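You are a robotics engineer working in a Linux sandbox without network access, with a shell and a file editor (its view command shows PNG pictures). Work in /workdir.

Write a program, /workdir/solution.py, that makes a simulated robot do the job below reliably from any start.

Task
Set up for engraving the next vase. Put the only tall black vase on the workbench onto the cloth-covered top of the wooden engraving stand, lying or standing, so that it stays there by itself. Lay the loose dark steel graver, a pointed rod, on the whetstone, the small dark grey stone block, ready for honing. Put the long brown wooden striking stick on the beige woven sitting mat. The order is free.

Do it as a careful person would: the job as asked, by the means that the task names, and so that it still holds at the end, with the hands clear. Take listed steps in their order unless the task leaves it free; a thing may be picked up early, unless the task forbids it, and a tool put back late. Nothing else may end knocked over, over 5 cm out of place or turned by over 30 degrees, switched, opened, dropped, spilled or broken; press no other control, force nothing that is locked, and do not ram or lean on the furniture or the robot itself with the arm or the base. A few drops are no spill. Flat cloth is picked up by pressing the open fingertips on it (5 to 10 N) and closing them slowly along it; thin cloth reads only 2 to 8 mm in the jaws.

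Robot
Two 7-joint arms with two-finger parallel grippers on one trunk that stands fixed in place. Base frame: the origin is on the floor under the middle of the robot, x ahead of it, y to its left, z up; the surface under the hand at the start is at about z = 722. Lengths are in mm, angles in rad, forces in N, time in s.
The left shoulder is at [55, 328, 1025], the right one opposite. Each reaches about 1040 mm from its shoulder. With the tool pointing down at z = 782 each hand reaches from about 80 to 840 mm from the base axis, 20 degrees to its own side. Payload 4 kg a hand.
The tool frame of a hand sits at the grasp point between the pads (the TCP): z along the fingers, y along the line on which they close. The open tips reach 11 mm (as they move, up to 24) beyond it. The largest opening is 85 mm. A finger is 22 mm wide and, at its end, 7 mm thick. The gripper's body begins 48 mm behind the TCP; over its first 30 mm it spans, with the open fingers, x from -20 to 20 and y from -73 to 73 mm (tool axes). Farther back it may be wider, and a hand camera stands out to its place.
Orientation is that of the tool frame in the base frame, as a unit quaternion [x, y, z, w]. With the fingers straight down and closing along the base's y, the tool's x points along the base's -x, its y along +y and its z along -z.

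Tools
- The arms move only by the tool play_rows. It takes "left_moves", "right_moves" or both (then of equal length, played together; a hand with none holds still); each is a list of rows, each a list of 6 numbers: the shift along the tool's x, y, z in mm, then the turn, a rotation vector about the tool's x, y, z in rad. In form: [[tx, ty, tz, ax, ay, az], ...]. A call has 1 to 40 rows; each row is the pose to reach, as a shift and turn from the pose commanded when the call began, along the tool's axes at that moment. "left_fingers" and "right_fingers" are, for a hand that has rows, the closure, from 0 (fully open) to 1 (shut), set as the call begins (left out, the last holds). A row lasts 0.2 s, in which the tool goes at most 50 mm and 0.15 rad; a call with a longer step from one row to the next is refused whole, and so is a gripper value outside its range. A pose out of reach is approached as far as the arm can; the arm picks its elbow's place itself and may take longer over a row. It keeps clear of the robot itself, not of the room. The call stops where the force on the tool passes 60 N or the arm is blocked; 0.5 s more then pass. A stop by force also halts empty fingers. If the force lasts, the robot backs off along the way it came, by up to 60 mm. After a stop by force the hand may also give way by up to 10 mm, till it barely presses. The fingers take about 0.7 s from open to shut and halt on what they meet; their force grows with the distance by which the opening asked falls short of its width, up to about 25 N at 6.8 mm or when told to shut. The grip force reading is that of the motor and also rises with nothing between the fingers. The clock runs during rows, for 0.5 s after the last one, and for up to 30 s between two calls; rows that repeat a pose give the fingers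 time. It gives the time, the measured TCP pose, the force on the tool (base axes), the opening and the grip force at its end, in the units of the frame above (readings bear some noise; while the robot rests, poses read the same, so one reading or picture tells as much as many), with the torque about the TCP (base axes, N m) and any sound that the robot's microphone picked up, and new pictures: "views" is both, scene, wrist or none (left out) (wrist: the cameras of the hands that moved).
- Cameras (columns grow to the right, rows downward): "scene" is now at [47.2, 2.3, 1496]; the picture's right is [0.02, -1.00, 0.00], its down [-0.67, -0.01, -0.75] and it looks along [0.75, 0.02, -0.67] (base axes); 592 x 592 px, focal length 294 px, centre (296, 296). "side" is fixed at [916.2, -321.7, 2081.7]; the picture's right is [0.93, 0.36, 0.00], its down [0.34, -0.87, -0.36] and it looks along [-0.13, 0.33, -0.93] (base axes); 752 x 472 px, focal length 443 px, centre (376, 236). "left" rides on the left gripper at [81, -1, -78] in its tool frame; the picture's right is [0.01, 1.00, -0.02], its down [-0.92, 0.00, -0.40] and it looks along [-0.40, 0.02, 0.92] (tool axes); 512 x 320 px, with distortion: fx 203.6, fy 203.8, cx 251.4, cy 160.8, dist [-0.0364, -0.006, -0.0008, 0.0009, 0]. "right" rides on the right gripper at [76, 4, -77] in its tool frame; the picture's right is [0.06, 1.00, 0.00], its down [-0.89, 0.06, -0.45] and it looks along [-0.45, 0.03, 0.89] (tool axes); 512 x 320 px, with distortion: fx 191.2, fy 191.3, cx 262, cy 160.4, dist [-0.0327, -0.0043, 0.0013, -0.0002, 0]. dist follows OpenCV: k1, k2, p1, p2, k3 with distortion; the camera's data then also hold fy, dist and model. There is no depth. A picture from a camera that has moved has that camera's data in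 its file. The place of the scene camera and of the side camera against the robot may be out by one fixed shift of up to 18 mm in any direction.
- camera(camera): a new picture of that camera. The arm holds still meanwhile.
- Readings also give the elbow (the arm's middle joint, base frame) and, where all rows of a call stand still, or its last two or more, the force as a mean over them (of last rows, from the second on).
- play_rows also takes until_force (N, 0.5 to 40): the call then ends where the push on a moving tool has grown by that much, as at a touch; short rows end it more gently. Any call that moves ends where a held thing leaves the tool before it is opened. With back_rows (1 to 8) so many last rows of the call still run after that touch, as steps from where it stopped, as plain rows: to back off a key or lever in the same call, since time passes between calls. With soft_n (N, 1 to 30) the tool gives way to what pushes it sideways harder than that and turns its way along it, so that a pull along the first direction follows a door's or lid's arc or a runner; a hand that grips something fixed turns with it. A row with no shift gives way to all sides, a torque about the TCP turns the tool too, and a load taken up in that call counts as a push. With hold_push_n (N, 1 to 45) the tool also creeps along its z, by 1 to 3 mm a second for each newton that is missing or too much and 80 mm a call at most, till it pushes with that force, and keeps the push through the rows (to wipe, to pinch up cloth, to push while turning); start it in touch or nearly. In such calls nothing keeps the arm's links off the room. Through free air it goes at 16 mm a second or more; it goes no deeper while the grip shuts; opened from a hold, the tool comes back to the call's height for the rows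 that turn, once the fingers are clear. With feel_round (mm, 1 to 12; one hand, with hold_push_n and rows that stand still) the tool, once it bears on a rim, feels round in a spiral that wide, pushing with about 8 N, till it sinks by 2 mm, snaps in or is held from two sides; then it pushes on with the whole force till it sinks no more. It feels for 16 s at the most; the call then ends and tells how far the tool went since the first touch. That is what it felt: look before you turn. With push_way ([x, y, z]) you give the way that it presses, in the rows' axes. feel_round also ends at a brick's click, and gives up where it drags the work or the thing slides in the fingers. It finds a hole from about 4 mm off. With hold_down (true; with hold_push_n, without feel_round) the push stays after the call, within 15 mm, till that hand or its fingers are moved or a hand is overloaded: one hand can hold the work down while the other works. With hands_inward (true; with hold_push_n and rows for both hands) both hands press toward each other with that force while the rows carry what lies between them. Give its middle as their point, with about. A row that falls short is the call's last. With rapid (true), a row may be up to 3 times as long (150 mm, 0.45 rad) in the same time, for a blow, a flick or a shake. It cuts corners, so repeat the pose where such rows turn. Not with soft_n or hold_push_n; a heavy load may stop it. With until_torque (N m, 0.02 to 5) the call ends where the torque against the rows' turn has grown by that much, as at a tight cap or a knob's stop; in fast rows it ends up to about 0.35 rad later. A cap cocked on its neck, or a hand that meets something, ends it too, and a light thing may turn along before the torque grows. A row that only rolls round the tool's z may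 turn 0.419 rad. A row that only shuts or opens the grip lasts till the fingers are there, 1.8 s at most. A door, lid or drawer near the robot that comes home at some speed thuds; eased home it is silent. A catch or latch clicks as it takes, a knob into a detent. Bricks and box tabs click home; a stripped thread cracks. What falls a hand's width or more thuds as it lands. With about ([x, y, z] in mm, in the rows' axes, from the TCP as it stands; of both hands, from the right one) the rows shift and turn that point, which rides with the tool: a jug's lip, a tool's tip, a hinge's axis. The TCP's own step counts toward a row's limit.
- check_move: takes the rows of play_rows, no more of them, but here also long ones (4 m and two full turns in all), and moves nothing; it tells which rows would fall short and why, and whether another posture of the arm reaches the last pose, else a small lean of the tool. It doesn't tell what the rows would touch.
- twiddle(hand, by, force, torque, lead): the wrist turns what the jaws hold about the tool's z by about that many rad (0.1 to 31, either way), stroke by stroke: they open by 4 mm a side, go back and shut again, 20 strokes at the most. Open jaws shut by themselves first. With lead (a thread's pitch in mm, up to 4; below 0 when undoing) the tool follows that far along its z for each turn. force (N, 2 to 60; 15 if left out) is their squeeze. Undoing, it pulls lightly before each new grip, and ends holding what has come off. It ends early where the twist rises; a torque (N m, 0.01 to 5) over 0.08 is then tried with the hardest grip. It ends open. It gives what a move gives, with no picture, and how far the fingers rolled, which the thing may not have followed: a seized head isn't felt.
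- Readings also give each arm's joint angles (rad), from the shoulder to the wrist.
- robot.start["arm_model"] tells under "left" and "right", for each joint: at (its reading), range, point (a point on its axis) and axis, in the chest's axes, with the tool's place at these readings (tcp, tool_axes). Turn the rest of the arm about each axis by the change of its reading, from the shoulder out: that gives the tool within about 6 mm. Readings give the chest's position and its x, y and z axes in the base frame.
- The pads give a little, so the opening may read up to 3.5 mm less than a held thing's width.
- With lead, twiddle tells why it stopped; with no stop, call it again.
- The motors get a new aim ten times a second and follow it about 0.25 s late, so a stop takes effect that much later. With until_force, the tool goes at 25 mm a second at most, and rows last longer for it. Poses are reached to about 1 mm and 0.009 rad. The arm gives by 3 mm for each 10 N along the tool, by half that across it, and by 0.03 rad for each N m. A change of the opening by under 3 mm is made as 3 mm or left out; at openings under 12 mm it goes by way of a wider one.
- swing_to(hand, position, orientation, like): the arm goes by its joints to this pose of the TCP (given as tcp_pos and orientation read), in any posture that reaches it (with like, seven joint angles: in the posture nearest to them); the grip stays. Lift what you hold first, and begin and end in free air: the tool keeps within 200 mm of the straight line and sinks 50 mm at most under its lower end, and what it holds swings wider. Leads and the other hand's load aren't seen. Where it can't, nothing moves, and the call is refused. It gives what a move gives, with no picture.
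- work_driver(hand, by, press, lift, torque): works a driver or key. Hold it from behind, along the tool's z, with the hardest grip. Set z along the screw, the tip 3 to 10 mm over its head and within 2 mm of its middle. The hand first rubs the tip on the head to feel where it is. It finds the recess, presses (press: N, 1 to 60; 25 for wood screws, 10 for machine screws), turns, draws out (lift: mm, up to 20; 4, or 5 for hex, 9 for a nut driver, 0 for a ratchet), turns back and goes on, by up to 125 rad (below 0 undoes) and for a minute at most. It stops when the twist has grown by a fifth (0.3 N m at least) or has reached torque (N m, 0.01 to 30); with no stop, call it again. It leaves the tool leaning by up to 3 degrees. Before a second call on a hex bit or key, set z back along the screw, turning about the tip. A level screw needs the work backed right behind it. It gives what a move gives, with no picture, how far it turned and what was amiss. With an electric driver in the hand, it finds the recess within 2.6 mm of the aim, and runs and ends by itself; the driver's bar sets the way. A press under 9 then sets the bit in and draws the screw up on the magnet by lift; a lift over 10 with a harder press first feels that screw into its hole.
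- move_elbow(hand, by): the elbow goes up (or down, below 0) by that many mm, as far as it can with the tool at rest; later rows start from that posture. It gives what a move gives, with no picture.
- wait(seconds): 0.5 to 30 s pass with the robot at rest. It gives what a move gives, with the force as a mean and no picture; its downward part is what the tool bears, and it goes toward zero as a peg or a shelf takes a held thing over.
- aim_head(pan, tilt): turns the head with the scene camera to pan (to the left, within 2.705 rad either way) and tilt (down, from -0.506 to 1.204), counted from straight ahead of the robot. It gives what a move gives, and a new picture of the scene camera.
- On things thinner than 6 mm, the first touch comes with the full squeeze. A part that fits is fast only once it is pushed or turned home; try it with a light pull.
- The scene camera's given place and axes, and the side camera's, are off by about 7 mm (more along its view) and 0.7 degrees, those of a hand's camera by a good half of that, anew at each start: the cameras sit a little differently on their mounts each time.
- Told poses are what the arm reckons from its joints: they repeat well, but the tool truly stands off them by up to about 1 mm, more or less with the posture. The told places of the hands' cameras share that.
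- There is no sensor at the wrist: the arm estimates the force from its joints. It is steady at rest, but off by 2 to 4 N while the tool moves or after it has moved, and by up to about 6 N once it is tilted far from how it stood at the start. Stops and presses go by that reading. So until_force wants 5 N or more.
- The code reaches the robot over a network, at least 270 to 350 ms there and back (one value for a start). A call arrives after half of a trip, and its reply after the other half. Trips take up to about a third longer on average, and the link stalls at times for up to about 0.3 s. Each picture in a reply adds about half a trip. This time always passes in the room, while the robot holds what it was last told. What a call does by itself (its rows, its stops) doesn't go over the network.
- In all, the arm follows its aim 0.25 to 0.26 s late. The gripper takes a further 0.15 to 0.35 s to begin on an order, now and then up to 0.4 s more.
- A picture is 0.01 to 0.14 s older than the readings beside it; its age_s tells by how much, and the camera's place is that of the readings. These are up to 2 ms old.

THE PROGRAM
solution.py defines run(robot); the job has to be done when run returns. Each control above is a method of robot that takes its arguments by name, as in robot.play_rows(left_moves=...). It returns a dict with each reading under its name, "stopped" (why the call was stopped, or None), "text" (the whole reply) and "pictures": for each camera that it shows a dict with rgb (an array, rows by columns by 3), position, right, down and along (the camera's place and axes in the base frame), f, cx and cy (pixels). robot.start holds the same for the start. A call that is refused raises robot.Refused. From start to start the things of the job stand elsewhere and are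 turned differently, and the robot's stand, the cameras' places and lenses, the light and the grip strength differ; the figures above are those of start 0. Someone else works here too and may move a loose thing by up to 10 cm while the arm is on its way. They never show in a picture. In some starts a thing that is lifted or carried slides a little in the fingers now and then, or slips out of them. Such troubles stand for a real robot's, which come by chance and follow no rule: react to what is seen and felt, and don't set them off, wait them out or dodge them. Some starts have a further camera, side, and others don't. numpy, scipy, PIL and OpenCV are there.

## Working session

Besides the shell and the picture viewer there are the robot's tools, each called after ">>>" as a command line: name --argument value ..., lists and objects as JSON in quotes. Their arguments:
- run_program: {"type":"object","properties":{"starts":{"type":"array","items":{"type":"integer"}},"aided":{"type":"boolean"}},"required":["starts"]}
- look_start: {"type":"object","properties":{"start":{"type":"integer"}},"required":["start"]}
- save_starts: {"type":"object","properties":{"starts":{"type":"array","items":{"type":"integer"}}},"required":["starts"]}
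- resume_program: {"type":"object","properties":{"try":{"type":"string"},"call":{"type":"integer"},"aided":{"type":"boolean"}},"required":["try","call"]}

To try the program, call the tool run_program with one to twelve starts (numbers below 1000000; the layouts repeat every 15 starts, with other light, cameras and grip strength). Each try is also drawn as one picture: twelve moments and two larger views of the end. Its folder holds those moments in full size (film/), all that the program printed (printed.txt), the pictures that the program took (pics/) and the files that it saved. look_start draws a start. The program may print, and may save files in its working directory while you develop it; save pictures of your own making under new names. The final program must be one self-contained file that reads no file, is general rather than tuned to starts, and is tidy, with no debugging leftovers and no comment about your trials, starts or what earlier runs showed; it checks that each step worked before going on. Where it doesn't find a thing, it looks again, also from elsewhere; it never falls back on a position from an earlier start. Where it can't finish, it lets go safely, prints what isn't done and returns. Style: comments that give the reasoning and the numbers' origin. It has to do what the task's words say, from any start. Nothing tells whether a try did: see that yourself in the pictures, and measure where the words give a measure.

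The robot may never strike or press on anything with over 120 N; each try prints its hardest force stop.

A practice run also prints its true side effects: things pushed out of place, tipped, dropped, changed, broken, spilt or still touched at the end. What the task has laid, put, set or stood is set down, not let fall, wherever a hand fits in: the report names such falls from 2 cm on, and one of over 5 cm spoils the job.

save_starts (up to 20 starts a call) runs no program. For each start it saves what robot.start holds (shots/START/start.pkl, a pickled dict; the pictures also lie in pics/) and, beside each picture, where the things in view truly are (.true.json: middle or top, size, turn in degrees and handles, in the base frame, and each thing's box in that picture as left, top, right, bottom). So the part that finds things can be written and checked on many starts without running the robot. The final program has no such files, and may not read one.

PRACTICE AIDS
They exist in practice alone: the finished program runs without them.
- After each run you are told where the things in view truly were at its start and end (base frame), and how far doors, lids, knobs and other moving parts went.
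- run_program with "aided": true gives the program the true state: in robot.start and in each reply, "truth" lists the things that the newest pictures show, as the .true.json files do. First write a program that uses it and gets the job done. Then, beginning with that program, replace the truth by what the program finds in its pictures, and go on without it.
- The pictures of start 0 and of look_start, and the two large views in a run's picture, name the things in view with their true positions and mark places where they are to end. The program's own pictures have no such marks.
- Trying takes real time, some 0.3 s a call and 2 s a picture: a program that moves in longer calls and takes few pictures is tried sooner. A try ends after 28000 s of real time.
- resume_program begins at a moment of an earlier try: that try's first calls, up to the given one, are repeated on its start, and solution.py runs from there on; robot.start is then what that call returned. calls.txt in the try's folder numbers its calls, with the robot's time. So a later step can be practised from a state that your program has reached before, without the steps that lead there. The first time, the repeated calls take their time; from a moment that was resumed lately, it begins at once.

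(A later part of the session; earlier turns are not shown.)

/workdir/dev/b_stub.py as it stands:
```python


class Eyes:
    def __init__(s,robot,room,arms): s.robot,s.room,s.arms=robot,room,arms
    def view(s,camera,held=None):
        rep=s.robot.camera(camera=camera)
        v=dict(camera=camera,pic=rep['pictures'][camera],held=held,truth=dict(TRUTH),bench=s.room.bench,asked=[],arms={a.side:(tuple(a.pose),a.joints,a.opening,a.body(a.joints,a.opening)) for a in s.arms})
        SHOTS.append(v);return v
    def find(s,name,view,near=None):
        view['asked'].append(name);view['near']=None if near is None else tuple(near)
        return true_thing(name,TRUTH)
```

```bash
cd /workdir && ls -la . dev runs && cat dev/mk.sh && wc -l dev/*.py && cat dev/a_motion.py
```

```text
.:
total 88
drwxr-xr-x  8 agent agent  4096 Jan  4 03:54 .
drwxr-xr-x 22 root  root   4096 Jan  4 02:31 ..
drwxr-xr-x  2 agent agent  4096 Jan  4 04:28 __pycache__
drwxr-xr-x  2 agent agent  4096 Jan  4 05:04 dev
drwxr-xr-x  2 agent agent  4096 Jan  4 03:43 pics
drwxr-xr-x 39 agent agent  4096 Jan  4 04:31 runs
drwxr-xr-x 22 agent agent  4096 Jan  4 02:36 shots
-rw-r--r--  1 agent agent 53196 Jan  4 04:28 solution.py
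drwxr-xr-x  3 agent agent  4096 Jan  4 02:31 start0

dev:
total 200
drwxr-xr-x 2 agent agent  4096 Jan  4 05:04 .
drwxr-xr-x 8 agent agent  4096 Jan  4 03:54 ..
-rw-r--r-- 1 agent agent 25005 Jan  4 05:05 a_motion.py
-rw-r--r-- 1 agent agent   565 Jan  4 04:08 b_stub.py
-rw-r--r-- 1 agent agent 16761 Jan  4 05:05 b_vision.py
-rw-r--r-- 1 agent agent  2529 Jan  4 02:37 base0.py
-rw-r--r-- 1 agent agent 26287 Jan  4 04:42 c_job.py
-rw-r--r-- 1 agent agent   665 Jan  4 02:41 cam.py
-rw-r--r-- 1 agent agent  1819 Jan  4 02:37 ex1.py
-rw-r--r-- 1 agent agent  2070 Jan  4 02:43 ex2.py
-rw-r--r-- 1 agent agent  2088 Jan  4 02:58 ex3.py
-rw-r--r-- 1 agent agent  2234 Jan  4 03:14 ex4.py
-rw-r--r-- 1 agent agent  1484 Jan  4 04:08 fake.py
-rw-r--r-- 1 agent agent   982 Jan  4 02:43 kin0.py
-rwxr-xr-x 1 agent agent   528 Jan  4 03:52 lg.sh
-rwxr-xr-x 1 agent agent   374 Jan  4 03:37 mk.sh
-rw-r--r-- 1 agent agent   736 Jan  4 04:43 mont.py
-rw-r--r-- 1 agent agent  1167 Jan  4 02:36 summ.py
-rw-r--r-- 1 agent agent  1146 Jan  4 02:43 t1.py
-rw-r--r-- 1 agent agent  1869 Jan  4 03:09 t2.py
-rw-r--r-- 1 agent agent   574 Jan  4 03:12 t3.py
-rw-r--r-- 1 agent agent   799 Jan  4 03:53 t4.py
-rw-r--r-- 1 agent agent   621 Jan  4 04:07 t5.py
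-rw-r--r-- 1 agent agent  1136 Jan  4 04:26 t6.py
-rw-r--r-- 1 agent agent   886 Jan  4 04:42 t7.py
-rw-r--r-- 1 agent agent  1139 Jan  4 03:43 v1.py
-rw-r--r-- 1 agent agent   857 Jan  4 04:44 v2.py
-rw-r--r-- 1 agent agent   770 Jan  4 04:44 v3.py
-rw-r--r-- 1 agent agent  1816 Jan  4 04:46 v4.py
-rw-r--r-- 1 agent agent  1563 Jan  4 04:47 v5.py
-rw-r--r-- 1 agent agent   992 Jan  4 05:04 v6.py
-rw-r--r-- 1 agent agent  5156 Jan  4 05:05 vt.py
-rw-r--r-- 1 agent agent  2436 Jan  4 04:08 z_log.py

runs:
total 156
drwxr-xr-x 39 agent agent 4096 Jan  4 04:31 .
drwxr-xr-x  8 agent agent 4096 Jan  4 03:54 ..
drwxr-xr-x  4 agent agent 4096 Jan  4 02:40 002_start2
drwxr-xr-x  4 agent agent 4096 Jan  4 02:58 003_start2
drwxr-xr-x  4 agent agent 4096 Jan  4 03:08 004_start2
drwxr-xr-x  4 agent agent 4096 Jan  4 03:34 005_start2
drwxr-xr-x  4 agent agent 4096 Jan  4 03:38 006_start0
drwxr-xr-x  4 agent agent 4096 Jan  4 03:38 006_start1
drwxr-xr-x  4 agent agent 4096 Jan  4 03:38 006_start5
drwxr-xr-x  4 agent agent 4096 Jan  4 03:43 007_start0
drwxr-xr-x  4 agent agent 4096 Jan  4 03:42 007_start1
drwxr-xr-x  4 agent agent 4096 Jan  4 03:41 007_start5
drwxr-xr-x  4 agent agent 4096 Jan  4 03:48 008_start11
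drwxr-xr-x  4 agent agent 4096 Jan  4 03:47 008_start12
drwxr-xr-x  4 agent agent 4096 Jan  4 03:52 008_start14
drwxr-xr-x  4 agent agent 4096 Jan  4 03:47 008_start6
drwxr-xr-x  4 agent agent 4096 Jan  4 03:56 009_start14
drwxr-xr-x  4 agent agent 4096 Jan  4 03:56 009_start26
drwxr-xr-x  4 agent agent 4096 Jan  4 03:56 009_start29
drwxr-xr-x  4 agent agent 4096 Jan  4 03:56 009_start4
drwxr-xr-x  4 agent agent 4096 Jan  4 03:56 009_start9
drwxr-xr-x  4 agent agent 4096 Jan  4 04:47 010_start15
drwxr-xr-x  4 agent agent 4096 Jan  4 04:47 010_start16
drwxr-xr-x  4 agent agent 4096 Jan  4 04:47 010_start17
drwxr-xr-x  4 agent agent 4096 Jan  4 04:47 010_start18
drwxr-xr-x  4 agent agent 4096 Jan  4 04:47 010_start19
drwxr-xr-x  4 agent agent 4096 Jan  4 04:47 010_start20
drwxr-xr-x  4 agent agent 4096 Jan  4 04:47 010_start21
drwxr-xr-x  4 agent agent 4096 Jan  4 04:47 010_start22
drwxr-xr-x  4 agent agent 4096 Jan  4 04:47 011_start14
drwxr-xr-x  4 agent agent 4096 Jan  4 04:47 011_start23
drwxr-xr-x  4 agent agent 4096 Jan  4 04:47 011_start24
drwxr-xr-x  4 agent agent 4096 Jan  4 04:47 011_start25
drwxr-xr-x  4 agent agent 4096 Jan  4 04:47 011_start26
drwxr-xr-x  4 agent agent 4096 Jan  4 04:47 011_start27
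drwxr-xr-x  4 agent agent 4096 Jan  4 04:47 011_start28
drwxr-xr-x  4 agent agent 4096 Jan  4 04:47 011_start33
drwxr-xr-x  4 agent agent 4096 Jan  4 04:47 011_start35
drwxr-xr-x  4 agent agent 4096 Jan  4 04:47 011_start37
#!/bin/bash
# mk.sh aided|log|final
cd /workdir
case $1 in
 aided) cat dev/a_motion.py dev/b_stub.py dev/c_job.py dev/z_log.py > solution.py;;
 log) cat dev/a_motion.py dev/b_vision.py dev/c_job.py dev/z_log.py dev/z_eyes.py > solution.py;;
 final) cat dev/a_motion.py dev/b_vision.py dev/c_job.py > solution.py;;
esac
python3 -m py_compile solution.py && wc -l solution.py
   550 dev/a_motion.py
    11 dev/b_stub.py
   291 dev/b_vision.py
    45 dev/base0.py
   518 dev/c_job.py
    11 dev/cam.py
    30 dev/ex1.py
    34 dev/ex2.py
    35 dev/ex3.py
    35 dev/ex4.py
    28 dev/fake.py
    19 dev/kin0.py
    13 dev/mont.py
    19 dev/summ.py
    20 dev/t1.py
    33 dev/t2.py
     8 dev/t3.py
    12 dev/t4.py
    13 dev/t5.py
    18 dev/t6.py
    14 dev/t7.py
    20 dev/v1.py
    19 dev/v2.py
    16 dev/v3.py
    30 dev/v4.py
    31 dev/v5.py
    17 dev/v6.py
    78 dev/vt.py
    40 dev/z_log.py
  2008 total
"""Set up the engraver's bench: vase on the stand, stick on the mat, graver on the whetstone.

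Lengths are in mm, angles in rad and forces in N, all in the robot's base frame.

The head camera finds the things, a hand camera measures each again just before it is
touched, and heights are found by touch. Every motion is first played through on a model of
the arm, for reach, clearance and the load on the shoulder. Each of the three jobs is a loop
of looking and acting that ends only when a picture shows the thing in its place.
"""
import copy
import itertools
from collections import namedtuple

import cv2
import numpy as np
from scipy.spatial import cKDTree
from scipy.spatial.transform import Rotation

UP = np.array([0.0, 0.0, 1.0])

# From the robot's description.
NOMINAL_BENCH = 722.0   # good to about 1 cm; serves only until the bench has been touched
FULL_OPENING = 85.0
TIP = 24.0              # how far the nearly shut fingertips reach beyond the TCP
FINGER = 11.0           # half a finger's width


class Trouble(Exception):
    """A step did not go as planned; the job looks again and plans anew."""


# ---------------------------------------------------------------- geometry

def unit(v):
    return np.asarray(v, float) / np.linalg.norm(v)


def way(angle):
    """The level direction with this bearing."""
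    return np.array([np.cos(angle), np.sin(angle), 0.0])


def bearing(v):
    return float(np.arctan2(v[1], v[0]))


def level_distance(a, b):
    return float(np.hypot(a[0] - b[0], a[1] - b[1]))


def wrap(angle, period=2 * np.pi):
    return (angle + period / 2) % period - period / 2


def turn(rotation_vector):
    return Rotation.from_rotvec(rotation_vector).as_matrix()


def turn_of(matrix):
    return Rotation.from_matrix(matrix).as_rotvec()


def pointing(heading, pitch):
    """Tool axes for fingers that point `pitch` below level, jaws level and camera on top."""
    z = way(heading) * np.cos(pitch) - UP * np.sin(pitch)
    x = way(heading) * np.sin(pitch) + UP * np.cos(pitch)
    return np.column_stack([x, np.cross(z, x), z])


def chain(a, b, spacing=12.0):
    """Points along the line from a to b."""
    return np.linspace(a, b, int(np.linalg.norm(np.subtract(b, a)) / spacing) + 2)


class Pose(namedtuple("Pose", "p R")):
    """A place and the three axes (columns of R)."""

    def shifted(self, by):
        return Pose(self.p + by, self.R)

    def raised(self, by):
        return self.shifted(UP * by)

    def backed(self, by):
        return self.shifted(-self.R[:, 2] * by)

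    def gap(self, other):
        """Distance and angle to another pose."""
        return np.linalg.norm(other.p - self.p), np.linalg.norm(turn_of(self.R.T @ other.R))

    def towards(self, other, part):
        return Pose(self.p + (other.p - self.p) * part,
                    self.R @ turn(turn_of(self.R.T @ other.R) * part))

    def carried(self, source, target):
        """Where this grip ends when the thing in it goes from `source` to `target`."""
        spin = turn(UP * (target.yaw - source.yaw))
        return Pose(target.p + spin @ (self.p - source.p), spin @ self.R)


class Thing(namedtuple("Thing", "p yaw scale shape score", defaults=(0.0, 1.0, None, 0.0))):
    """A thing as seen: the middle of its underside, its bearing, its size against its shape's."""

    def section(self, x):
        """A long thing's half width and height at x."""
        return [np.interp(x, self.shape[:, 0], self.shape[:, i]) for i in (1, 2)]

    def place(self, own_points):
        return self.p + self.scale * np.asarray(own_points, float) @ turn(UP * self.yaw).T

    def own(self, points):
        return (points - self.p) @ turn(UP * self.yaw) / self.scale


# ---------------------------------------------------------------- the things' shapes
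# Dimensions of the things themselves, in their own axes (x along, y across, z up).

# The vase as (height, radius): foot, tapering body, shoulder, neck, ring, neck, crown.
VASE = np.array([(0, 45), (14, 43), (30, 27), (120, 36), (235, 47), (250, 45), (264, 33), (282, 22),
                 (314, 19), (323, 27), (332, 20), (360, 22), (378, 26), (388, 33), (402, 48)], float)
RING = np.array([(318, 25), (331, 21)], float)   # the edges of the copper ring, as they show from above
NECK = 350.0            # between ring and crown: the crown's flare hangs in the jaws if they slip
NECK_WIDTHS = (34, 58)  # jaw readings on the 40 mm neck, up to where its flare begins to bear

# The stand's x runs uphill along the groove in its top, from the middle of the part of the top
# that lies behind the cord.
TOP_HEIGHT, TOP_SLOPE = 340.0, 0.096
CLOTH = np.array([(143, -86), (142, 130), (-20, 102), (-160, 79), (-280, 54), (-268, -90),
                  (-235, -108), (-160, -96), (0, -94), (90, -100)], float)
CORD = np.array([(-165, 72), (-155, 0), (-128, -55), (-119, -90)], float)   # 6 mm thick, tied across the cloth

MAT = np.array([(128, -255), (132, 257), (-122, 278), (-133, -277)], float)
MAT_THICKNESS = 3.0

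# Long things as (x, half width, height), thick end first.
STICK = np.array([(-136, 22, 32), (-20, 21.5, 32), (35, 15, 32), (136, 13.5, 32)], float)
STICK_ON_EDGE = np.array([(-136, 16, 47), (-20, 16, 43), (35, 16, 35), (136, 16, 30)], float)
GRAVER = np.array([(-62, 5.5, 11), (20, 5, 10), (50, 2.5, 8), (62, 0.5, 6)], float)   # the point is bright
STONE = np.array([(-48, 24, 18), (48, 24, 18)], float)
# Centres of mass of these outlines.
STICK_BALANCE, GRAVER_BALANCE = -14.0, -11.0
# Jaw readings that can be a grip across them.
STICK_WIDTHS, GRAVER_WIDTHS = (20, 54), (4, 16)


def top_point(stand, x, y=0.0):
    return stand.place([x, y, TOP_HEIGHT + TOP_SLOPE * x])


def balls(points, radius):
    """Rows of (x, y, z, radius): the form in which all bodies are checked for clearance."""
    points = np.atleast_2d(points)
    return np.column_stack([points, np.broadcast_to(radius, len(points))])


def stand_balls(stand):
    parts = [chain((-265, y * 0.75 - 25, 298), (120, y, 335)) for y in range(-88, 115, 22)]
    for side in (-1, 1):
        parts.append(chain((-180, side * 118, 0), (-180, side * 60, 280)))
        parts.append(chain((110, side * 120, 0), (105, side * 75, 310)))
    parts += [chain((x, -95, 85), (x, 95, 85)) for x in (-180, 110)]             # cross braces
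    parts += [chain((-175, 60, 285), (-175, 235, 285)), chain((40, 60, 305), (40, 210, 305))]  # pegs
    parts.append(chain((-118, -88, 300), (-90, -60, 70)))                        # hanging cord
    return balls(stand.place(np.vstack(parts)), 21.0)


def vase_balls(foot, axis=UP):
    heights = np.arange(30.0, 390.0, 25.0)
    radii = np.max([np.interp(heights + d, *VASE.T) for d in (-25, 0, 25)], axis=0)
    return balls(foot + heights[:, None] * axis, radii)


def rod_balls(thing):
    end = thing.shape[-1, 0] - thing.shape[0, 1] / 2
    xs = np.linspace(-end, end, 11)
    half, height = thing.section(xs)
    return balls(thing.place(np.column_stack([xs, 0 * xs, height / 2])), np.maximum(half, height / 2) * thing.scale)


def hand_balls(opening):
    """The hand in tool axes; the first four balls are the fingers."""
    half = opening / 2
    pairs = [(0, half + 3, 8, 12), (0, half + 9, -18, 15), (0, half / 2 + 32, -52, 21),
             (0, 20, -68, 21), (60, 27, -155, 32)]
    middle = [(0, 0, -108, 39), (0, 0, -145, 41), (0, 0, -195, 46), (0, 0, -250, 46), (82, 0, -85, 30)]
    return np.array([(x, s * y, z, r) for x, y, z, r in pairs for s in (-1, 1)] + middle, float)


def hand_cover(opening):
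    """The fingers, their links and the palm without gaps, as the hand's own camera sees them."""
    joints = hand_balls(opening)
    return np.vstack([np.linspace(joints[a], joints[b], 5) for a, b in [*zip(range(6), range(2, 8)), (6, 7)]])


def to_base(pose, body):
    return balls(pose.p + body[:, :3] @ pose.R.T, body[:, 3])


def to_tool(pose, body):
    return balls((body[:, :3] - pose.p) @ pose.R, body[:, 3])


class Room:
    """The bench's height, the things as last seen, and the bodies that an arm keeps clear of."""

    def __init__(self):
        self.bench = NOMINAL_BENCH
        self.things = {}
        self.bodies = {}

    def note(self, name, thing):
        self.things[name] = thing
        if name == "stand":
            self.put(name, stand_balls(thing))
        elif name == "vase":
            self.put(name, vase_balls(thing.p, self.lean(thing.p) @ UP))
        elif name in ("stick", "stone"):
            self.put(name, rod_balls(thing))
        return thing

    def on_stand(self, foot):
        return foot[2] > self.bench + TOP_HEIGHT / 2

    def lean(self, foot):
        """The turn from upright of a vase that stands here: on the stand it leans with the top."""
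        return turn(-TOP_SLOPE * way(self.things["stand"].yaw + np.pi / 2)) if self.on_stand(foot) else np.eye(3)

    def put(self, name, body):
        if body is None or not len(body):
            self.bodies.pop(name, None)
        else:
            self.bodies[name] = (cKDTree(body[:, :3]), body[:, 3])

    def clearance(self, body, ignore=()):
        least = np.inf
        for name, (tree, radii) in self.bodies.items():
            if name not in ignore:
                distance, nearest = tree.query(body[:, :3])
                least = min(least, (distance - radii[nearest] - body[:, 3]).min())
        return least


# ---------------------------------------------------------------- an arm

# One straight piece of a planned motion: where it ends, the jaws' opening, the body held (in
# tool axes) and its weight, the names of the things that the hand is meant to touch, and the
# clearance that it needs even in a plan that is tight elsewhere.
< truncated lines 378-385 >
...orearm (1 to 2) and the hand (2 to 3).
    MASSES = np.array([1.16, 1.16, 0.93, 0.68, 0.68, 0.5, 1.0])
    MASS_PLACES = np.array([0.24, 0.78, 1.24, 1.87, 2.15, 2.44, 2.70])
    # The shoulder of such an arm cannot rise against more than 33 N m. The stretched arm alone
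    # takes 31 of these, so it is this that limits the reach with something in the hand.
    SHOULDER_LIMIT = 32.5

    def __init__(self, robot, side, room):
        self.robot, self.side, self.room = robot, side, room
        self.reading = robot.start
        self.shut = False
        model = robot.start["arm_model"][side]
        chest = Pose(np.array(robot.start["chest position"]), np.array(robot.start["chest axes"]).T)
        self.model_at = np.array(model["at"])
        self.limits = np.array(model["range"])
        self.points = chest.p + np.array(model["point"]) @ chest.R.T
        self.axes = np.array([unit(chest.R @ axis) for axis in model["axis"]])
        self.tool = Pose(chest.p + chest.R @ model["tcp"], chest.R @ np.array(model["tool_axes"]).T)
        # With all joints at zero the arm points straight up and its axes run z, y, z, y, z, y, z.
        self.upright, joints, axes = self.forward(np.zeros(7))
        self.signs = np.sign(axes.sum(axis=1))
        self.shoulder = np.array([*joints[0, :2], joints[1, 2]])
        self.upper, self.fore, self.hand = np.diff([*joints[1::2, 2], self.upright.p[2]])
        self.outward = np.sign(self.shoulder[1])
        self.mark()

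    # ---- readings

    @property
    def pose(self):
        return Pose(np.array(self.reading[self.side + "_tcp_pos"], float),
                    Rotation.from_quat(self.reading[self.side + "_orientation"]).as_matrix())

    @property
    def joints(self):
        return np.array(self.reading[self.side + "_joint angles"], float)

    @property
    def opening(self):
        return float(self.reading[self.side + "_gripper_width"])

    @property
    def holding(self):
        return self.shut and self.opening > 3

    @property
    def load(self):
        """The downward force on the tool."""
        return -float(self.reading[self.side + "_ft_force"][2])

    # ---- the model

    def forward(self, q):
        """The tool's pose, and each joint's place and axis."""
        spins = turn(self.axes * (q - self.model_at)[:, None])
        R, shift = np.eye(3), np.zeros(3)
        joints, axes = np.empty((7, 3)), np.empty((7, 3))
        for i in range(7):
            joints[i], axes[i] = R @ self.points[i] + shift, R @ self.axes[i]
            R = R @ spins[i]
            shift = joints[i] - R @ self.points[i]
        return Pose(R @ self.tool.p + shift, R @ self.tool.R), joints, axes

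    def spare_reach(self, pose):
        """How much farther the wrist could go before the elbow is straight."""
        return self.upper + self.fore - np.linalg.norm(pose.backed(self.hand).p - self.shoulder)

    def heading(self, point):
        return bearing(point - self.shoulder)

    def drawn_in(self, point, reach):
        """The level shift that brings a point to within this distance of the shoulder."""
        return -way(self.heading(point)) * max(0.0, level_distance(point, self.shoulder) - reach)

    def solve(self, q, pose):
        """The joints for a pose near that of q, by least joint motion as in play_rows; or None."""
        for _ in range(8):
            now, joints, axes = self.forward(q)
            # 300 mm a radian, the hand's length, puts turns on the scale of shifts.
            error = np.r_[pose.p - now.p, 300 * turn_of(pose.R @ now.R.T)]
            if np.linalg.norm(error) < 0.7:
                return q
            jacobian = np.vstack([np.cross(axes, now.p - joints).T, 300 * axes.T])
            step = jacobian.T @ np.linalg.solve(jacobian @ jacobian.T + 10 * np.eye(6), error)
            q = np.clip(q + step * min(1.0, 0.3 / np.abs(step).max()), *self.limits.T)
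        return None

    def slack(self, q):
        """The least distance of a joint from its stops; a straight elbow is not counted."""
        room = np.abs(self.limits - q[:, None])
        room[3, 0] = np.inf
        return room.min()

    def postures(self, pose, swivels=(0.0, 0.45, -0.45, 0.9, -0.9)):
        """Joint angles for a pose, with the elbow up and then swung outward or inward."""
        line = pose.backed(self.hand).p - self.shoulder
        span = np.linalg.norm(line)
        along = (span ** 2 + self.upper ** 2 - self.fore ** 2) / (2 * span)
        if abs(along) >= self.upper:
            return
        left = unit(np.cross(UP, line))
        for swivel in swivels:
            out = np.cross(line / span, left) * np.cos(swivel) + left * np.sin(swivel) * self.outward
            elbow = line / span * along + out * np.sqrt(self.upper ** 2 - along ** 2)
            found = []
            for shoulder_flip, wrist_flip in itertools.product((1, -1), repeat=2):
                angles = [bearing(elbow * shoulder_flip), np.arccos(elbow[2] / self.upper) * shoulder_flip]
                fore = Rotation.from_euler("ZY", angles).inv().apply(unit(line - elbow))
                angles += [bearing(fore), np.arccos(np.clip(fore[2], -1, 1))]
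                rest = turn(UP * angles[0]) @ Rotation.from_euler("YZY", angles[1:]).as_matrix()
                rest = rest.T @ pose.R @ self.upright.R.T
                angles += [bearing(rest[:, 2] * wrist_flip), np.arccos(np.clip(rest[2, 2], -1, 1)) * wrist_flip]
                angles.append(bearing(Rotation.from_euler("ZY", angles[4:]).inv().apply(rest[:, 0])))
                found.append(np.array(angles) * self.signs)
            # Of the four mirror solutions the two with the least twist leave most room to move.
            for q in sorted(found, key=lambda q: np.sum(q[::2] ** 2))[:2]:
                q = self.solve(q, pose) if self.slack(q) > 0.1 else None
                if q is not None and self.slack(q) > 0.1:
                    yield q

    def body(self, q, opening):
        pose, joints, _ = self.forward(q)
        links = np.vstack([np.linspace(joints[1], joints[3], 7), np.linspace(joints[3], joints[5], 7)])
        return np.vstack([to_base(pose, hand_balls(opening)), balls(links, 54.0)])

    def clearance(self, q, leg):
        """The least distance of the arm, and of what it holds, from the room."""
        body = self.body(q, leg.opening)
        # Only the fingers may come down to the bench.
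        if (body[4:, 2] - body[4:, 3]).min() < self.room.bench + 3:
            return -np.inf
        least = self.room.clearance(body, (*leg.ignore, self.side))
        if leg.held is not None:
            held = to_base(self.forward(q)[0], leg.held)
            least = min(least, self.room.clearance(held, (*leg.ignore, self.side)))
        return least

    def shoulder_torque(self, q, weight):
        pose, joints, axes = self.forward(q)
        levers = (np.vstack([joints[1::2], pose.p]) - joints[1]) @ np.cross(axes[1], UP) / 1000
        return abs(9.81 * self.MASSES @ np.interp(self.MASS_PLACES, range(4), levers) + weight * levers[3])

    # ---- planning

    def rehearse(self, q, legs, margin):
        """Whether the legs can be played from the posture q, `margin` clear of the room."""
        start = self.forward(q)[0]
        for leg in legs:
            distance, angle = start.gap(leg.pose)
            steps = int(max(distance / 20, angle / 0.08)) + 1
            for i in range(1, steps + 1):
                q = self.solve(q, start.towards(leg.pose, i / steps))
                if (q is None or self.slack(q) < 0.06 or self.clearance(q, leg) < max(margin, leg.margin)
                        or self.shoulder_torque(q, leg.weight) > self.SHOULDER_LIMIT):
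                    return False
            start = leg.pose
        return True

    def plan(self, legs, margin):
        """A posture at the first leg's pose from which all the legs can be played, or None."""
        for leg in legs:
            if self.spare_reach(leg.pose) < 1:
                return None
        for leg in legs:
            hand = hand_balls(leg.opening)
            hand = to_base(leg.pose, hand if leg.held is None else np.vstack([hand, leg.held]))
            if self.room.clearance(hand, (*leg.ignore, self.side)) < max(margin, leg.margin):
                return None
        return next((q for q in self.postures(legs[0].pose)
                     if self.rehearse(q, legs, margin) and self.route(q)), None)

    def route(self, goal):
        """Postures to pass on a way by the joints to `goal` that is clear of the room; or None."""
        start, leg = self.joints, Leg(None, self.opening)
        lowest = min(self.room.bench + 90, *(self.forward(q)[0].p[2] - 10 for q in (start, goal)))
        margin = min(35.0, *(self.clearance(q, leg) - 3 for q in (start, goal)))

        def clear(a, b):
            return all(self.clearance(q, leg) >= margin and self.forward(q)[0].p[2] >= lowest
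                       for q in np.linspace(a, b, int(np.abs(b - a).max() / 0.04) + 2))

        if clear(start, goal):
            return [goal]
        # Postures scattered along the direct way, mostly with the shoulder raised; the nearest first.
        chance = np.random.default_rng(0)
        detours = (chance.normal(0, 0.5, (300, 7)) - [0, 0.3, 0, 0, 0, 0, 0]) * [1, 1, 0.6, 1, 0.4, 1, 0.2]
        vias = start + (goal - start) * chance.random((300, 1)) + sorted(detours, key=np.linalg.norm)
        outs, ins = [], []
        for via in np.clip(vias, self.limits[:, 0] + 0.2, self.limits[:, 1] - 0.2):
            if self.clearance(via, leg) < 35:
                continue
            is_out, is_in = clear(start, via), clear(via, goal)
            if is_out and is_in:
                return [via, goal]
            outs, ins = outs + [via] * is_out, ins + [via] * is_in
        return next(([a, b, goal] for a in outs[:12] for b in ins[:12] if clear(a, b)), None)

    # ---- moving

    def call(self, control, **arguments):
        """Runs a control and tells why it stopped, if it did."""
        try:
            self.reading = getattr(self.robot, control)(**arguments)
        except self.robot.Refused as refusal:
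            raise Trouble(f"{control} was refused: {refusal}") from None
        return self.reading["stopped"]

    def play(self, rows, **options):
        return self.call("play_rows", **{self.side + "_moves": np.asarray(rows, float).tolist()}, **options)

    def rest(self, seconds):
        self.call("wait", seconds=seconds)

    def fingers(self, opening):
        self.shut = opening == 0
        self.play([np.zeros(6)], **{self.side + "_fingers": float(np.clip(1 - opening / FULL_OPENING, 0, 1))})

    def spread(self, opening):
        if abs(self.opening - opening) > 3:
            self.fingers(opening)

    def rows(self, pose, speed, eased=True):
        """Rows along the straight line to a pose, at this mean speed in mm/s if the joints allow."""
        now, q = self.pose, self.joints
        whole = np.r_[now.R.T @ (pose.p - now.p), turn_of(now.R.T @ pose.R)]
        # A row's limits make a radian worth 333 mm.
        length = max(np.linalg.norm(whole[:3]), 333 * np.linalg.norm(whole[3:]), 0.1)
        parts = np.linspace(0, 1, int(length / 6) + 2)
        times = [0.0]
        for part in parts[1:]:
            after = self.solve(q, now.towards(pose, part))
            after = q if after is None else after
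            # Near full stretch a small step takes a large turn of the shoulder, which then has
            # little torque to spare for it: the less it has, the slower it is asked to turn.
            spare = self.SHOULDER_LIMIT - self.shoulder_torque(after, max(self.load, 2))
            rate = np.clip(0.04 + 0.025 * spare, 0.04, 0.5)
            times.append(times[-1] + max(length * parts[1] / speed, np.abs(after - q).max() / 0.5,
                                         abs(after[1] - q[1]) / rate))
            q = after
        # A row lasts 0.2 s. Easing in and out raises the top speed by pi / 2, which at 150 mm/s
        # is still within a row's 50 mm.
        clock = np.linspace(0, 1, int(np.clip(np.ceil(times[-1] / 0.2), 2, 40)) + 1)[1:]
        clock = (1 - np.cos(np.pi * clock)) / 2 if eased else clock
        return np.outer(np.interp(clock * times[-1], times, parts), whole)

    def confirm(self, pose, stopped):
        if not stopped and self.pose.gap(pose)[0] > 4:    # a loaded arm lags
            self.rest(1.0)
        if not stopped and self.pose.gap(pose)[0] > 4:    # after a press the rows begin off the hand's place
            stopped = self.play(self.rows(pose, 30))
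        if stopped:
            raise Trouble(f"the {self.side} arm stopped: {stopped}")
        distance, angle = self.pose.gap(pose)
        if distance > 12 or angle > 0.08:
            raise Trouble(f"the {self.side} hand ended {distance:.0f} mm and {angle:.2f} rad off its aim")

    def move(self, pose, speed=150.0):
        self.confirm(pose, self.play(self.rows(pose, speed)))

    def feel(self, pose, force, speed=15.0):
        """Goes slowly toward a pose; tells whether something was touched on the way."""
        return self.play(self.rows(pose, speed, eased=False), until_force=force) is not None

    def swing(self, start, goal):
        """Goes by the joints, in pieces well within swing_to's bounds of 200 mm aside, 50 down."""
        track = np.array([self.forward(q)[0].p for q in np.linspace(start, goal, 11)])
        aside = np.linalg.norm(track - np.linspace(track[0], track[-1], 11), axis=1).max()
        if aside > 120 or track[:, 2].min() < min(track[0, 2], track[-1, 2]) - 25:
            self.swing(start, (start + goal) / 2)
            self.swing((start + goal) / 2, goal)
            return
        pose = self.forward(goal)[0]
        self.confirm(pose, self.call("swing_to", hand=self.side, position=pose.p.tolist(), like=goal.tolist(),
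                                     orientation=Rotation.from_matrix(pose.R).as_quat().tolist()))

    def travel(self, goal):
        if np.abs(goal - self.joints).max() < 0.1 and self.pose.gap(self.forward(goal)[0])[0] < 3:
            return
        route = self.route(goal)
        if route is None:
            raise Trouble(f"no clear way for the {self.side} arm")
        for q in route:
            self.swing(self.joints, q)

    def park(self):
        """Out to the side, pointing down: clear of the work, the other arm and the head's view."""
        heading = 1.15 * self.outward
        pose = Pose(self.shoulder + way(heading) * 340 + UP * 130, pointing(heading, np.pi / 2))
        if self.pose.gap(pose)[0] > 15 or self.pose.gap(pose)[1] > 0.1:
            postures = list(self.postures(pose))
            self.travel(next((q for q in postures if self.route(q)), postures[0]))
        self.mark()

    def mark(self):
        """Enters the arm in the room. Only one works at a time, so a resting arm's entry holds."""
        self.room.put(self.side, self.body(self.joints, self.opening))
```

```bash
cd /workdir && cat dev/b_vision.py
```

```text
# ---------------------------------------------------------------- seeing
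# A thing is found by laying its outline on the picture, in many poses, and comparing the colour
# just inside the outline with that just outside. Differences of logarithms of red, green and
# blue do not change with exposure or colour cast, and those of hue hardly change in shadow.

LIGHT, RED, YELLOW = np.array([1, 1, 1]) / 3, np.array([1, -1, 0]), np.array([0, 1, -1])


def outline(*paths):
    """The outline of a slab whose corners (x, y, low z, high z) are passed anticlockwise.

    Like every outline it is a function that gives points and outward normals for many eyes.
    """
    points, normals = [], []
    for path in paths:
        for a, b in zip(path, path[1:]):
            count = int(np.sqrt(np.linalg.norm((b - a)[:3]))) + 1   # the root gives short edges a say
            points.extend(np.linspace(a, b, 2 * count + 1)[1::2])
            normals.extend([way(bearing(b - a) - np.pi / 2)] * count)
    points, normals = np.float32(points), np.float32(normals)

    def rim(eyes):
        # A side that faces the eye ends at its lower edge, any other at its upper edge.
        facing = eyes @ normals.T > (points[:, :3] * normals).sum(axis=1)
        return np.where(facing[..., None], points[:, :3], points[:, [0, 1, 3]]), normals[None]
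    return rim


def mirrored(path):
    return path[::-1] * [1, -1, 1, 1]


def sheet_rim(corners, height, slope=0.0):
    path = np.column_stack([corners, height + slope * corners[:, [0, 0]]])
    return outline(np.vstack([path, path[0]]))


def rod_rim(shape, rounded=0.0):
    side = np.column_stack([shape[:, 0], -shape[:, 1], np.outer(shape[:, 2], [rounded, 1 - rounded])])
    return outline(np.vstack([side, mirrored(side), side[0]]))


def jaws_rim():
    """The dark pads and the backs of the fully open fingers; x along the fingers, z toward the camera."""
    pad = np.array([(-26, 42.5, -11, -11), (8, 42.5, -11, -11), (9, 43.5, 11, 11), (-26, 44, 11, 11)])
    back = np.array([(x, y, 11, 11) for x, y in ((-2, 53.4), (-27, 53.4), (-35, 59), (-34, 72), (-38, 75.3), (-48, 75.3))])
    return outline(pad, back, mirrored(pad), mirrored(back))


def round_about(eyes, angles, radii, heights):
    """Points on circles about the z axis, at angles counted from the side that faces each eye."""
    angles = np.float32(np.arctan2(eyes[:, 1:2], eyes[:, :1]) + angles)
    outward = np.stack([np.cos(angles), np.sin(angles), 0 * angles], axis=-1)
    return outward * radii[:, None] + heights[:, None] * UP, outward


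def vase_rim(eyes):
    """Where the lines of sight graze the vase; at the foot also its near edge, at the crown the far one."""
    side, arc = np.r_[50:220:20, 225:395:7], np.linspace(-1.2, 1.2, 7)
    heights = np.r_[side, side, 0 * arc + 2, 0 * arc + VASE[-1, 0] - 2]
    radii, below, above = (np.interp(heights + d, *VASE.T) for d in (0, -6, 6))
    grazing = (radii + (above - below) / 12 * (eyes[:, 2:] - heights)) / np.hypot(eyes[:, :1], eyes[:, 1:2])
    angles = np.arccos(np.clip(grazing, -0.8, 0.8))
    angles[:, :len(side)] *= -1
    angles[:, 2 * len(side):] = np.r_[arc, arc + np.pi]
    return round_about(eyes, angles, radii, heights)


def ring_rim(eyes):
    heights, radii = np.repeat(RING, 12, axis=0).T
    points, outward = round_about(eyes, np.tile(np.linspace(-1.3, 1.3, 12), 2), radii, heights)
    return points, (outward - UP) * np.repeat([0.7, -0.7], 12)[:, None]


def line_doubts(colour, light):
    """Rims and edges make thin lines like a graver, but they run on, or they part unlike surfaces."""
    doubts = 0
    for x in GRAVER[[0, -1], 0] * 1.3:   # cuts of 3 mm steps across its line, 19 mm beyond each end
        cut = colour(np.linspace((x, -30, 5), (x, 30, 5), 21))
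        ridge = np.nan_to_num(cut[:, 4:-4] - np.maximum(cut[:, :-8], cut[:, 8:])).max(axis=1, initial=0)
        doubts += 0.25 * np.tanh(ridge ** 2 / 2)
    beside = np.array(list(itertools.product((-45, -20, 5, 30), (13, 20), [5])))
    return doubts + 0.5 * np.nan_to_num(np.tanh((light(beside) - light(beside * [1, -1, 1])) ** 2)).mean(axis=1)


# A way in which a thing can show. Each cue is an outline and the change of colour that marks
# it, scaled so that a clear edge comes to 1 or more. `mesh` is the spacing of the search, about
# a quarter of the thing's width; `length` is 0 if its bearing does not matter; `spread` is by
# how much its size may differ from the shape's.
Guise = namedtuple("Guise", "cues mesh length spread shape doubts", defaults=(None, None))
BROWN = RED + 0.3 * YELLOW
GUISES = {
    "mat": [Guise([(sheet_rim(MAT, MAT_THICKNESS), 10 * YELLOW + 2 * LIGHT)], 40, 600, 0.06)],
    "stand": [Guise([(sheet_rim(CLOTH, TOP_HEIGHT, TOP_SLOPE), 4 * LIGHT),
                     (sheet_rim(np.vstack([CORD - [3, 0], CORD[::-1] + [3, 0]]), TOP_HEIGHT + 3, TOP_SLOPE),
                      -6 * LIGHT)], 25, 560, 0.0)],
    "vase": [Guise([(vase_rim, 4 * (RED + YELLOW) - 3 * LIGHT), (ring_rim, 5 * BROWN)], 10, 0, 0.0)],
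    "stick": [Guise([(rod_rim(shape), 7 * BROWN)], 13, 272, 0.1, shape) for shape in (STICK, STICK_ON_EDGE)],
    # The stone is a violet grey; the cases and the phone near it are as dark, but green or blue.
    "stone": [Guise([(rod_rim(STONE), 6 * (RED - YELLOW) - 1.5 * LIGHT)], 13, 110, 0.1, STONE)],
    # Steel mirrors, so the graver may be lighter or darker than the bench, but it is always browner.
    "graver": [Guise([(rod_rim(GRAVER[:-1], rounded=0.3), 18 * BROWN - LIGHT),
                      (rod_rim(GRAVER[-2:], rounded=0.4), 3 * LIGHT)], 5, 125, 0.04, GRAVER, line_doubts)],
}
JAWS = Guise([(jaws_rim(), -3 * LIGHT)], 3, 0, 0.15)
# A thing is found where over half of its outline shows; far less will do to see that it has not moved.
FOUND, STILL_THERE = 0.55, 0.25


def level(height):
    return Pose(UP * height, np.eye(3))


def disc(centre, radius, mesh):
    """Spots all over a level disc."""
    line = np.arange(-(radius // mesh), radius // mesh + 1) * mesh
    spots = np.stack(np.meshgrid(line, line, [0.0]), axis=-1).reshape(-1, 3)
    return centre + spots[np.linalg.norm(spots, axis=1) <= radius]


class View:
    """A picture, its camera, and the bodies that may stand between it and a thing."""

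    def __init__(self, picture, bodies):
        self.eye = np.array(picture["position"], float)
        self.axes = np.array([picture["right"], picture["down"], picture["along"]], float)
        self.focal = float(picture["f"]), float(picture.get("fy", picture["f"]))
        self.centre = float(picture["cx"]) - 0.5, float(picture["cy"]) - 0.5   # OpenCV counts from a pixel's middle
        self.lens = [float(k) for k in picture.get("dist", ())]
        # The blur and the 6 grey levels added keep the grain of dark places from ruling.
        self.colours = np.log(cv2.GaussianBlur(np.float32(picture["rgb"]), (0, 0), 0.8) + 6)
        self.bodies = bodies

    def pixels(self, points):
        """Columns and rows of points given in the camera's axes."""
        depth = np.maximum(points[..., 2], 1)
        x, y = points[..., 0] / depth, points[..., 1] / depth
        if self.lens:
            k1, k2, p1, p2, k3 = self.lens
            square = np.minimum(x * x + y * y, 3)   # farther out than 60 degrees the polynomial folds back
            gain = 1 + square * (k1 + square * (k2 + square * k3)) + 2 * np.clip(p1 * y + p2 * x, -0.02, 0.02)
            x, y = x * gain + p2 * square, y * gain + p1 * square
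        return np.float32(self.focal[0] * x + self.centre[0]), np.float32(self.focal[1] * y + self.centre[1])

    def sample(self, image, points):
        return cv2.remap(image, *self.pixels(points), cv2.INTER_LINEAR, borderValue=np.nan)

    def hidden(self, ignore):
        """The pixels that the bodies cover."""
        body = np.vstack([body for name, body in self.bodies.items() if name not in ignore])
        mask = np.zeros(self.colours.shape[:2], np.uint8)
        circle = np.array([way(angle)[:2] for angle in np.arange(12) * np.pi / 6])
        for centre, radius in zip((body[:, :3] - self.eye) @ self.axes.T, body[:, 3]):
            if centre[2] > radius:
                across = np.linalg.svd(centre[None])[2][1:]
                cv2.fillConvexPoly(mask, np.int32(np.column_stack(self.pixels(centre + radius * circle @ across))), 1)
        return mask > 0

    def misplacement(self, tool):
        """How sure it is where this hand camera truly sits, and that place against the told one.

        The told place is good to some 5 mm only, but the open fingers in the picture are exact.
        """
        axes = pointing(0, 0).T
        own = copy.copy(self)
        own.eye, own.axes = (self.eye - tool.p) @ tool.R @ axes, self.axes @ tool.R @ axes
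        jaws = Fit(own, False, JAWS, level(0)).best(disc(0, 18, JAWS.mesh))
        return jaws.score, axes @ (jaws.own(own.eye) - own.eye)


class Fit:
    """Seeks a guise on a plane, the `ground`, in one view. A pose is a row (x, y, yaw, scale)."""

    def __init__(self, view, hidden, guise, ground, scale=1.0):
        self.view, self.guise, self.ground, self.scale = view, guise, ground, scale
        *self.images, self.light = (np.where(hidden, np.nan, view.colours @ np.float32(colour))
                                    for _, colour in [*guise.cues, (None, LIGHT)])

    def feet(self, poses):
        normal = self.ground.R[:, 2]
        return np.column_stack([poses[:, :2], (self.ground.p @ normal - poses[:, :2] @ normal[:2]) / normal[2]])

    def scores(self, poses, reach, rough=False):
        """The mean contrast, from -1 to 1, between `reach` mm inside the outline and as far outside."""
        view, scales = self.view, poses[:, 3, None, None]
        axes, offsets = self.ground.R @ turn(np.outer(poses[:, 2], UP)), self.feet(poses) - view.eye
        eyes = np.float32(-offsets[:, None] @ axes / scales)[:, 0]
        to_camera = np.float32(axes.transpose(0, 2, 1) @ view.axes.T * scales)
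        origins = np.float32(offsets @ view.axes.T)[:, None]
        votes = []
        for (rim, _), image in zip(self.guise.cues[:1 if rough else None], self.images):
            points, normals = rim(eyes)
            some = slice(None, None, points.shape[1] // 12 if rough else 1)
            points = np.float32(points[:, some]) @ to_camera + origins
            # An edge is spread over about 3 pixels.
            steps = np.float32(normals[:, some]) @ to_camera * np.maximum(reach, 1.7 * points[..., 2:] / view.focal[0])
            votes.append(np.tanh(view.sample(image, points - steps) - view.sample(image, points + steps)))
        votes = np.hstack(votes)
        # A hidden point counts as a fifth of a missing one: a glimpse of some edge is not yet the thing.
        scores = np.nansum(votes, axis=1) / (votes.shape[1] - 0.8 * np.isnan(votes).sum(axis=1))
        if self.guise.doubts and not rough:
            scores -= self.guise.doubts(lambda points: view.sample(self.images[0], points @ to_camera + origins),
                                        lambda points: view.sample(self.light, points @ to_camera + origins))
        # Where a thing's ends do not both show, it keeps the size that it had.
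        return scores - 0.4 * np.abs(poses[:, 3] - self.scale)

    def best(self, spots):
        """The thing that fits best, on or near one of these spots."""
        _, mesh, length, spread, shape, _ = self.guise
        swing = 2.5 / length if length else 0.0   # the turn that moves its ends by a little over 1 mm
        # First with a dozen points of the outline, and through half a turn: end for end it is much the same.
        poses = np.vstack([np.column_stack([spots[:, :2], np.tile([yaw, self.scale], (len(spots), 1))])
                           for yaw in np.arange(0, np.pi, swing * mesh or np.pi)])
        scores = np.concatenate([self.scores(part, 0.8 * mesh, rough=True)
                                 for part in np.array_split(poses, len(poses) // 4000 + 1)])
        changes = {(0, 0, np.pi * flip, 0.6 * spread * size) for flip in (False, length > 0) for size in (-1, 0, 1)}
        poses = (poses[np.argsort(-scores)[:800], None] + sorted(changes)).reshape(-1, 4)
        scores = self.scores(poses, 0.8 * mesh)
        # Then ever fewer of the best ones climb, in ever smaller steps.
        moves = np.unique(np.array(list(itertools.product((-1, 0, 1), repeat=4))) * [1, 1, swing, spread / mesh], axis=0)
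        for count, step in zip((80, 40, 20, 10, 6, 4, 2), mesh * 0.5 * 0.62 ** np.arange(7)):
            tried = poses[np.argsort(-scores)[:count], None] + moves * step
            tried[..., 3] = np.clip(tried[..., 3], 1 - spread, 1 + spread)
            scores = self.scores(tried.reshape(-1, 4), float(step)).reshape(len(tried), -1)
            poses, scores = tried[np.arange(len(tried)), scores.argmax(axis=1)], scores.max(axis=1)
        i = scores.argmax()
        return Thing(self.feet(poses)[i], wrap(poses[i, 2]), poses[i, 3], shape, scores[i])


class Eyes:
    """Takes pictures and finds the things in them."""

    def __init__(self, robot, room, arms):
        self.robot, self.room, self.arms = robot, room, arms
        self.head_shift = np.zeros(3)
        # The surest reading of each hand camera's place so far; under 0.62 the told place is kept.
        self.hand_shifts = {arm: (0.62, np.zeros(3)) for arm in arms}
        self.refuted = {name: [] for name in GUISES}   # spots where a closer look showed no such thing

    def view(self, arm=None, held=None):
        """A picture from this arm's hand, or else from the head. `held` is the body of what is carried."""
        # 15 mm more all round allow for how well the things' places are known.
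        bodies = {name: balls(tree.data, radii + 15) for name, (tree, radii) in self.room.bodies.items() if name in GUISES}
        if held is not None:
            bodies["held"] = held
        if arm:
            arm.rest(0.5)   # a picture is a little older than its pose, so the hand has to be still
        for each in self.arms:
            bodies[each.side] = (to_base(arm.pose, hand_cover(arm.opening)) if each is arm
                                 else each.body(each.joints, each.opening))
        camera = arm.side if arm else "scene"
        view = View(self.robot.camera(camera=camera)["pictures"][camera], bodies)
        if arm and arm.opening > FULL_OPENING - 1:
            self.hand_shifts[arm] = max(self.hand_shifts[arm], view.misplacement(arm.pose), key=lambda pair: pair[0])
        view.eye += arm.pose.R @ self.hand_shifts[arm][1] if arm else self.head_shift
        return view

    def places(self, name, near, mesh):
        """The planes on which a thing is sought, and the spots on each."""
        room, things = self.room, self.room.things
        bench = level(room.bench + MAT_THICKNESS / 2)   # midway between bare bench, paper and mat
        if name == "vase" and "stand" in things and (near is None or room.on_stand(near.p)):
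            top = top_point(things["stand"], -40)
            yield Pose(top, room.lean(top)), disc(top, 150, mesh)
        if near is None:
            # The mat lies somewhere in the arms' reach, the rest in reach of someone who sits on it.
            yield bench, disc(way(0) * 750, 750, mesh) if name == "mat" else disc(things["mat"].p, 700, mesh)
        elif near.p[2] < room.bench + 10:
            yield bench, disc(near.p, 150, mesh)        # it may have been moved by 100 mm
        elif name == "graver":
            stone = things["stone"]
            spots = disc(stone.p, STONE[1, 0], mesh)
            yield level(near.p[2]), spots[np.abs(stone.own(spots)[:, 1]) < STONE[0, 1] - 5]

    def find(self, name, view, near=None, least=FOUND):
        """The thing as this view shows it, anywhere or near where it was; or None."""
        # Nothing that lies on the bench hides the tall things, nor does the stone hide what lies on it.
        ignore = {name, "stand", "stick", "stone"} if name in ("vase", "stand") else {name}
        hidden = view.hidden(ignore | ({"stone"} if near and name == "graver" else set()))
        found = []
        for guise in GUISES[name]:
            for ground, spots in self.places(name, near, guise.mesh):
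                for refuted in self.refuted[name] if near is None else ():
                    spots = spots[np.linalg.norm((spots - refuted)[:, :2], axis=1) > 50]
                found.append(Fit(view, hidden, guise, ground, near.scale if near else 1.0).best(spots))
        thing = max(found, key=lambda thing: thing.score)
        if name == "mat":   # it is much the same either way round: its x is to point away from the robot
            thing = thing._replace(yaw=wrap(thing.yaw, np.pi))
        return thing if thing.score > least else None
```

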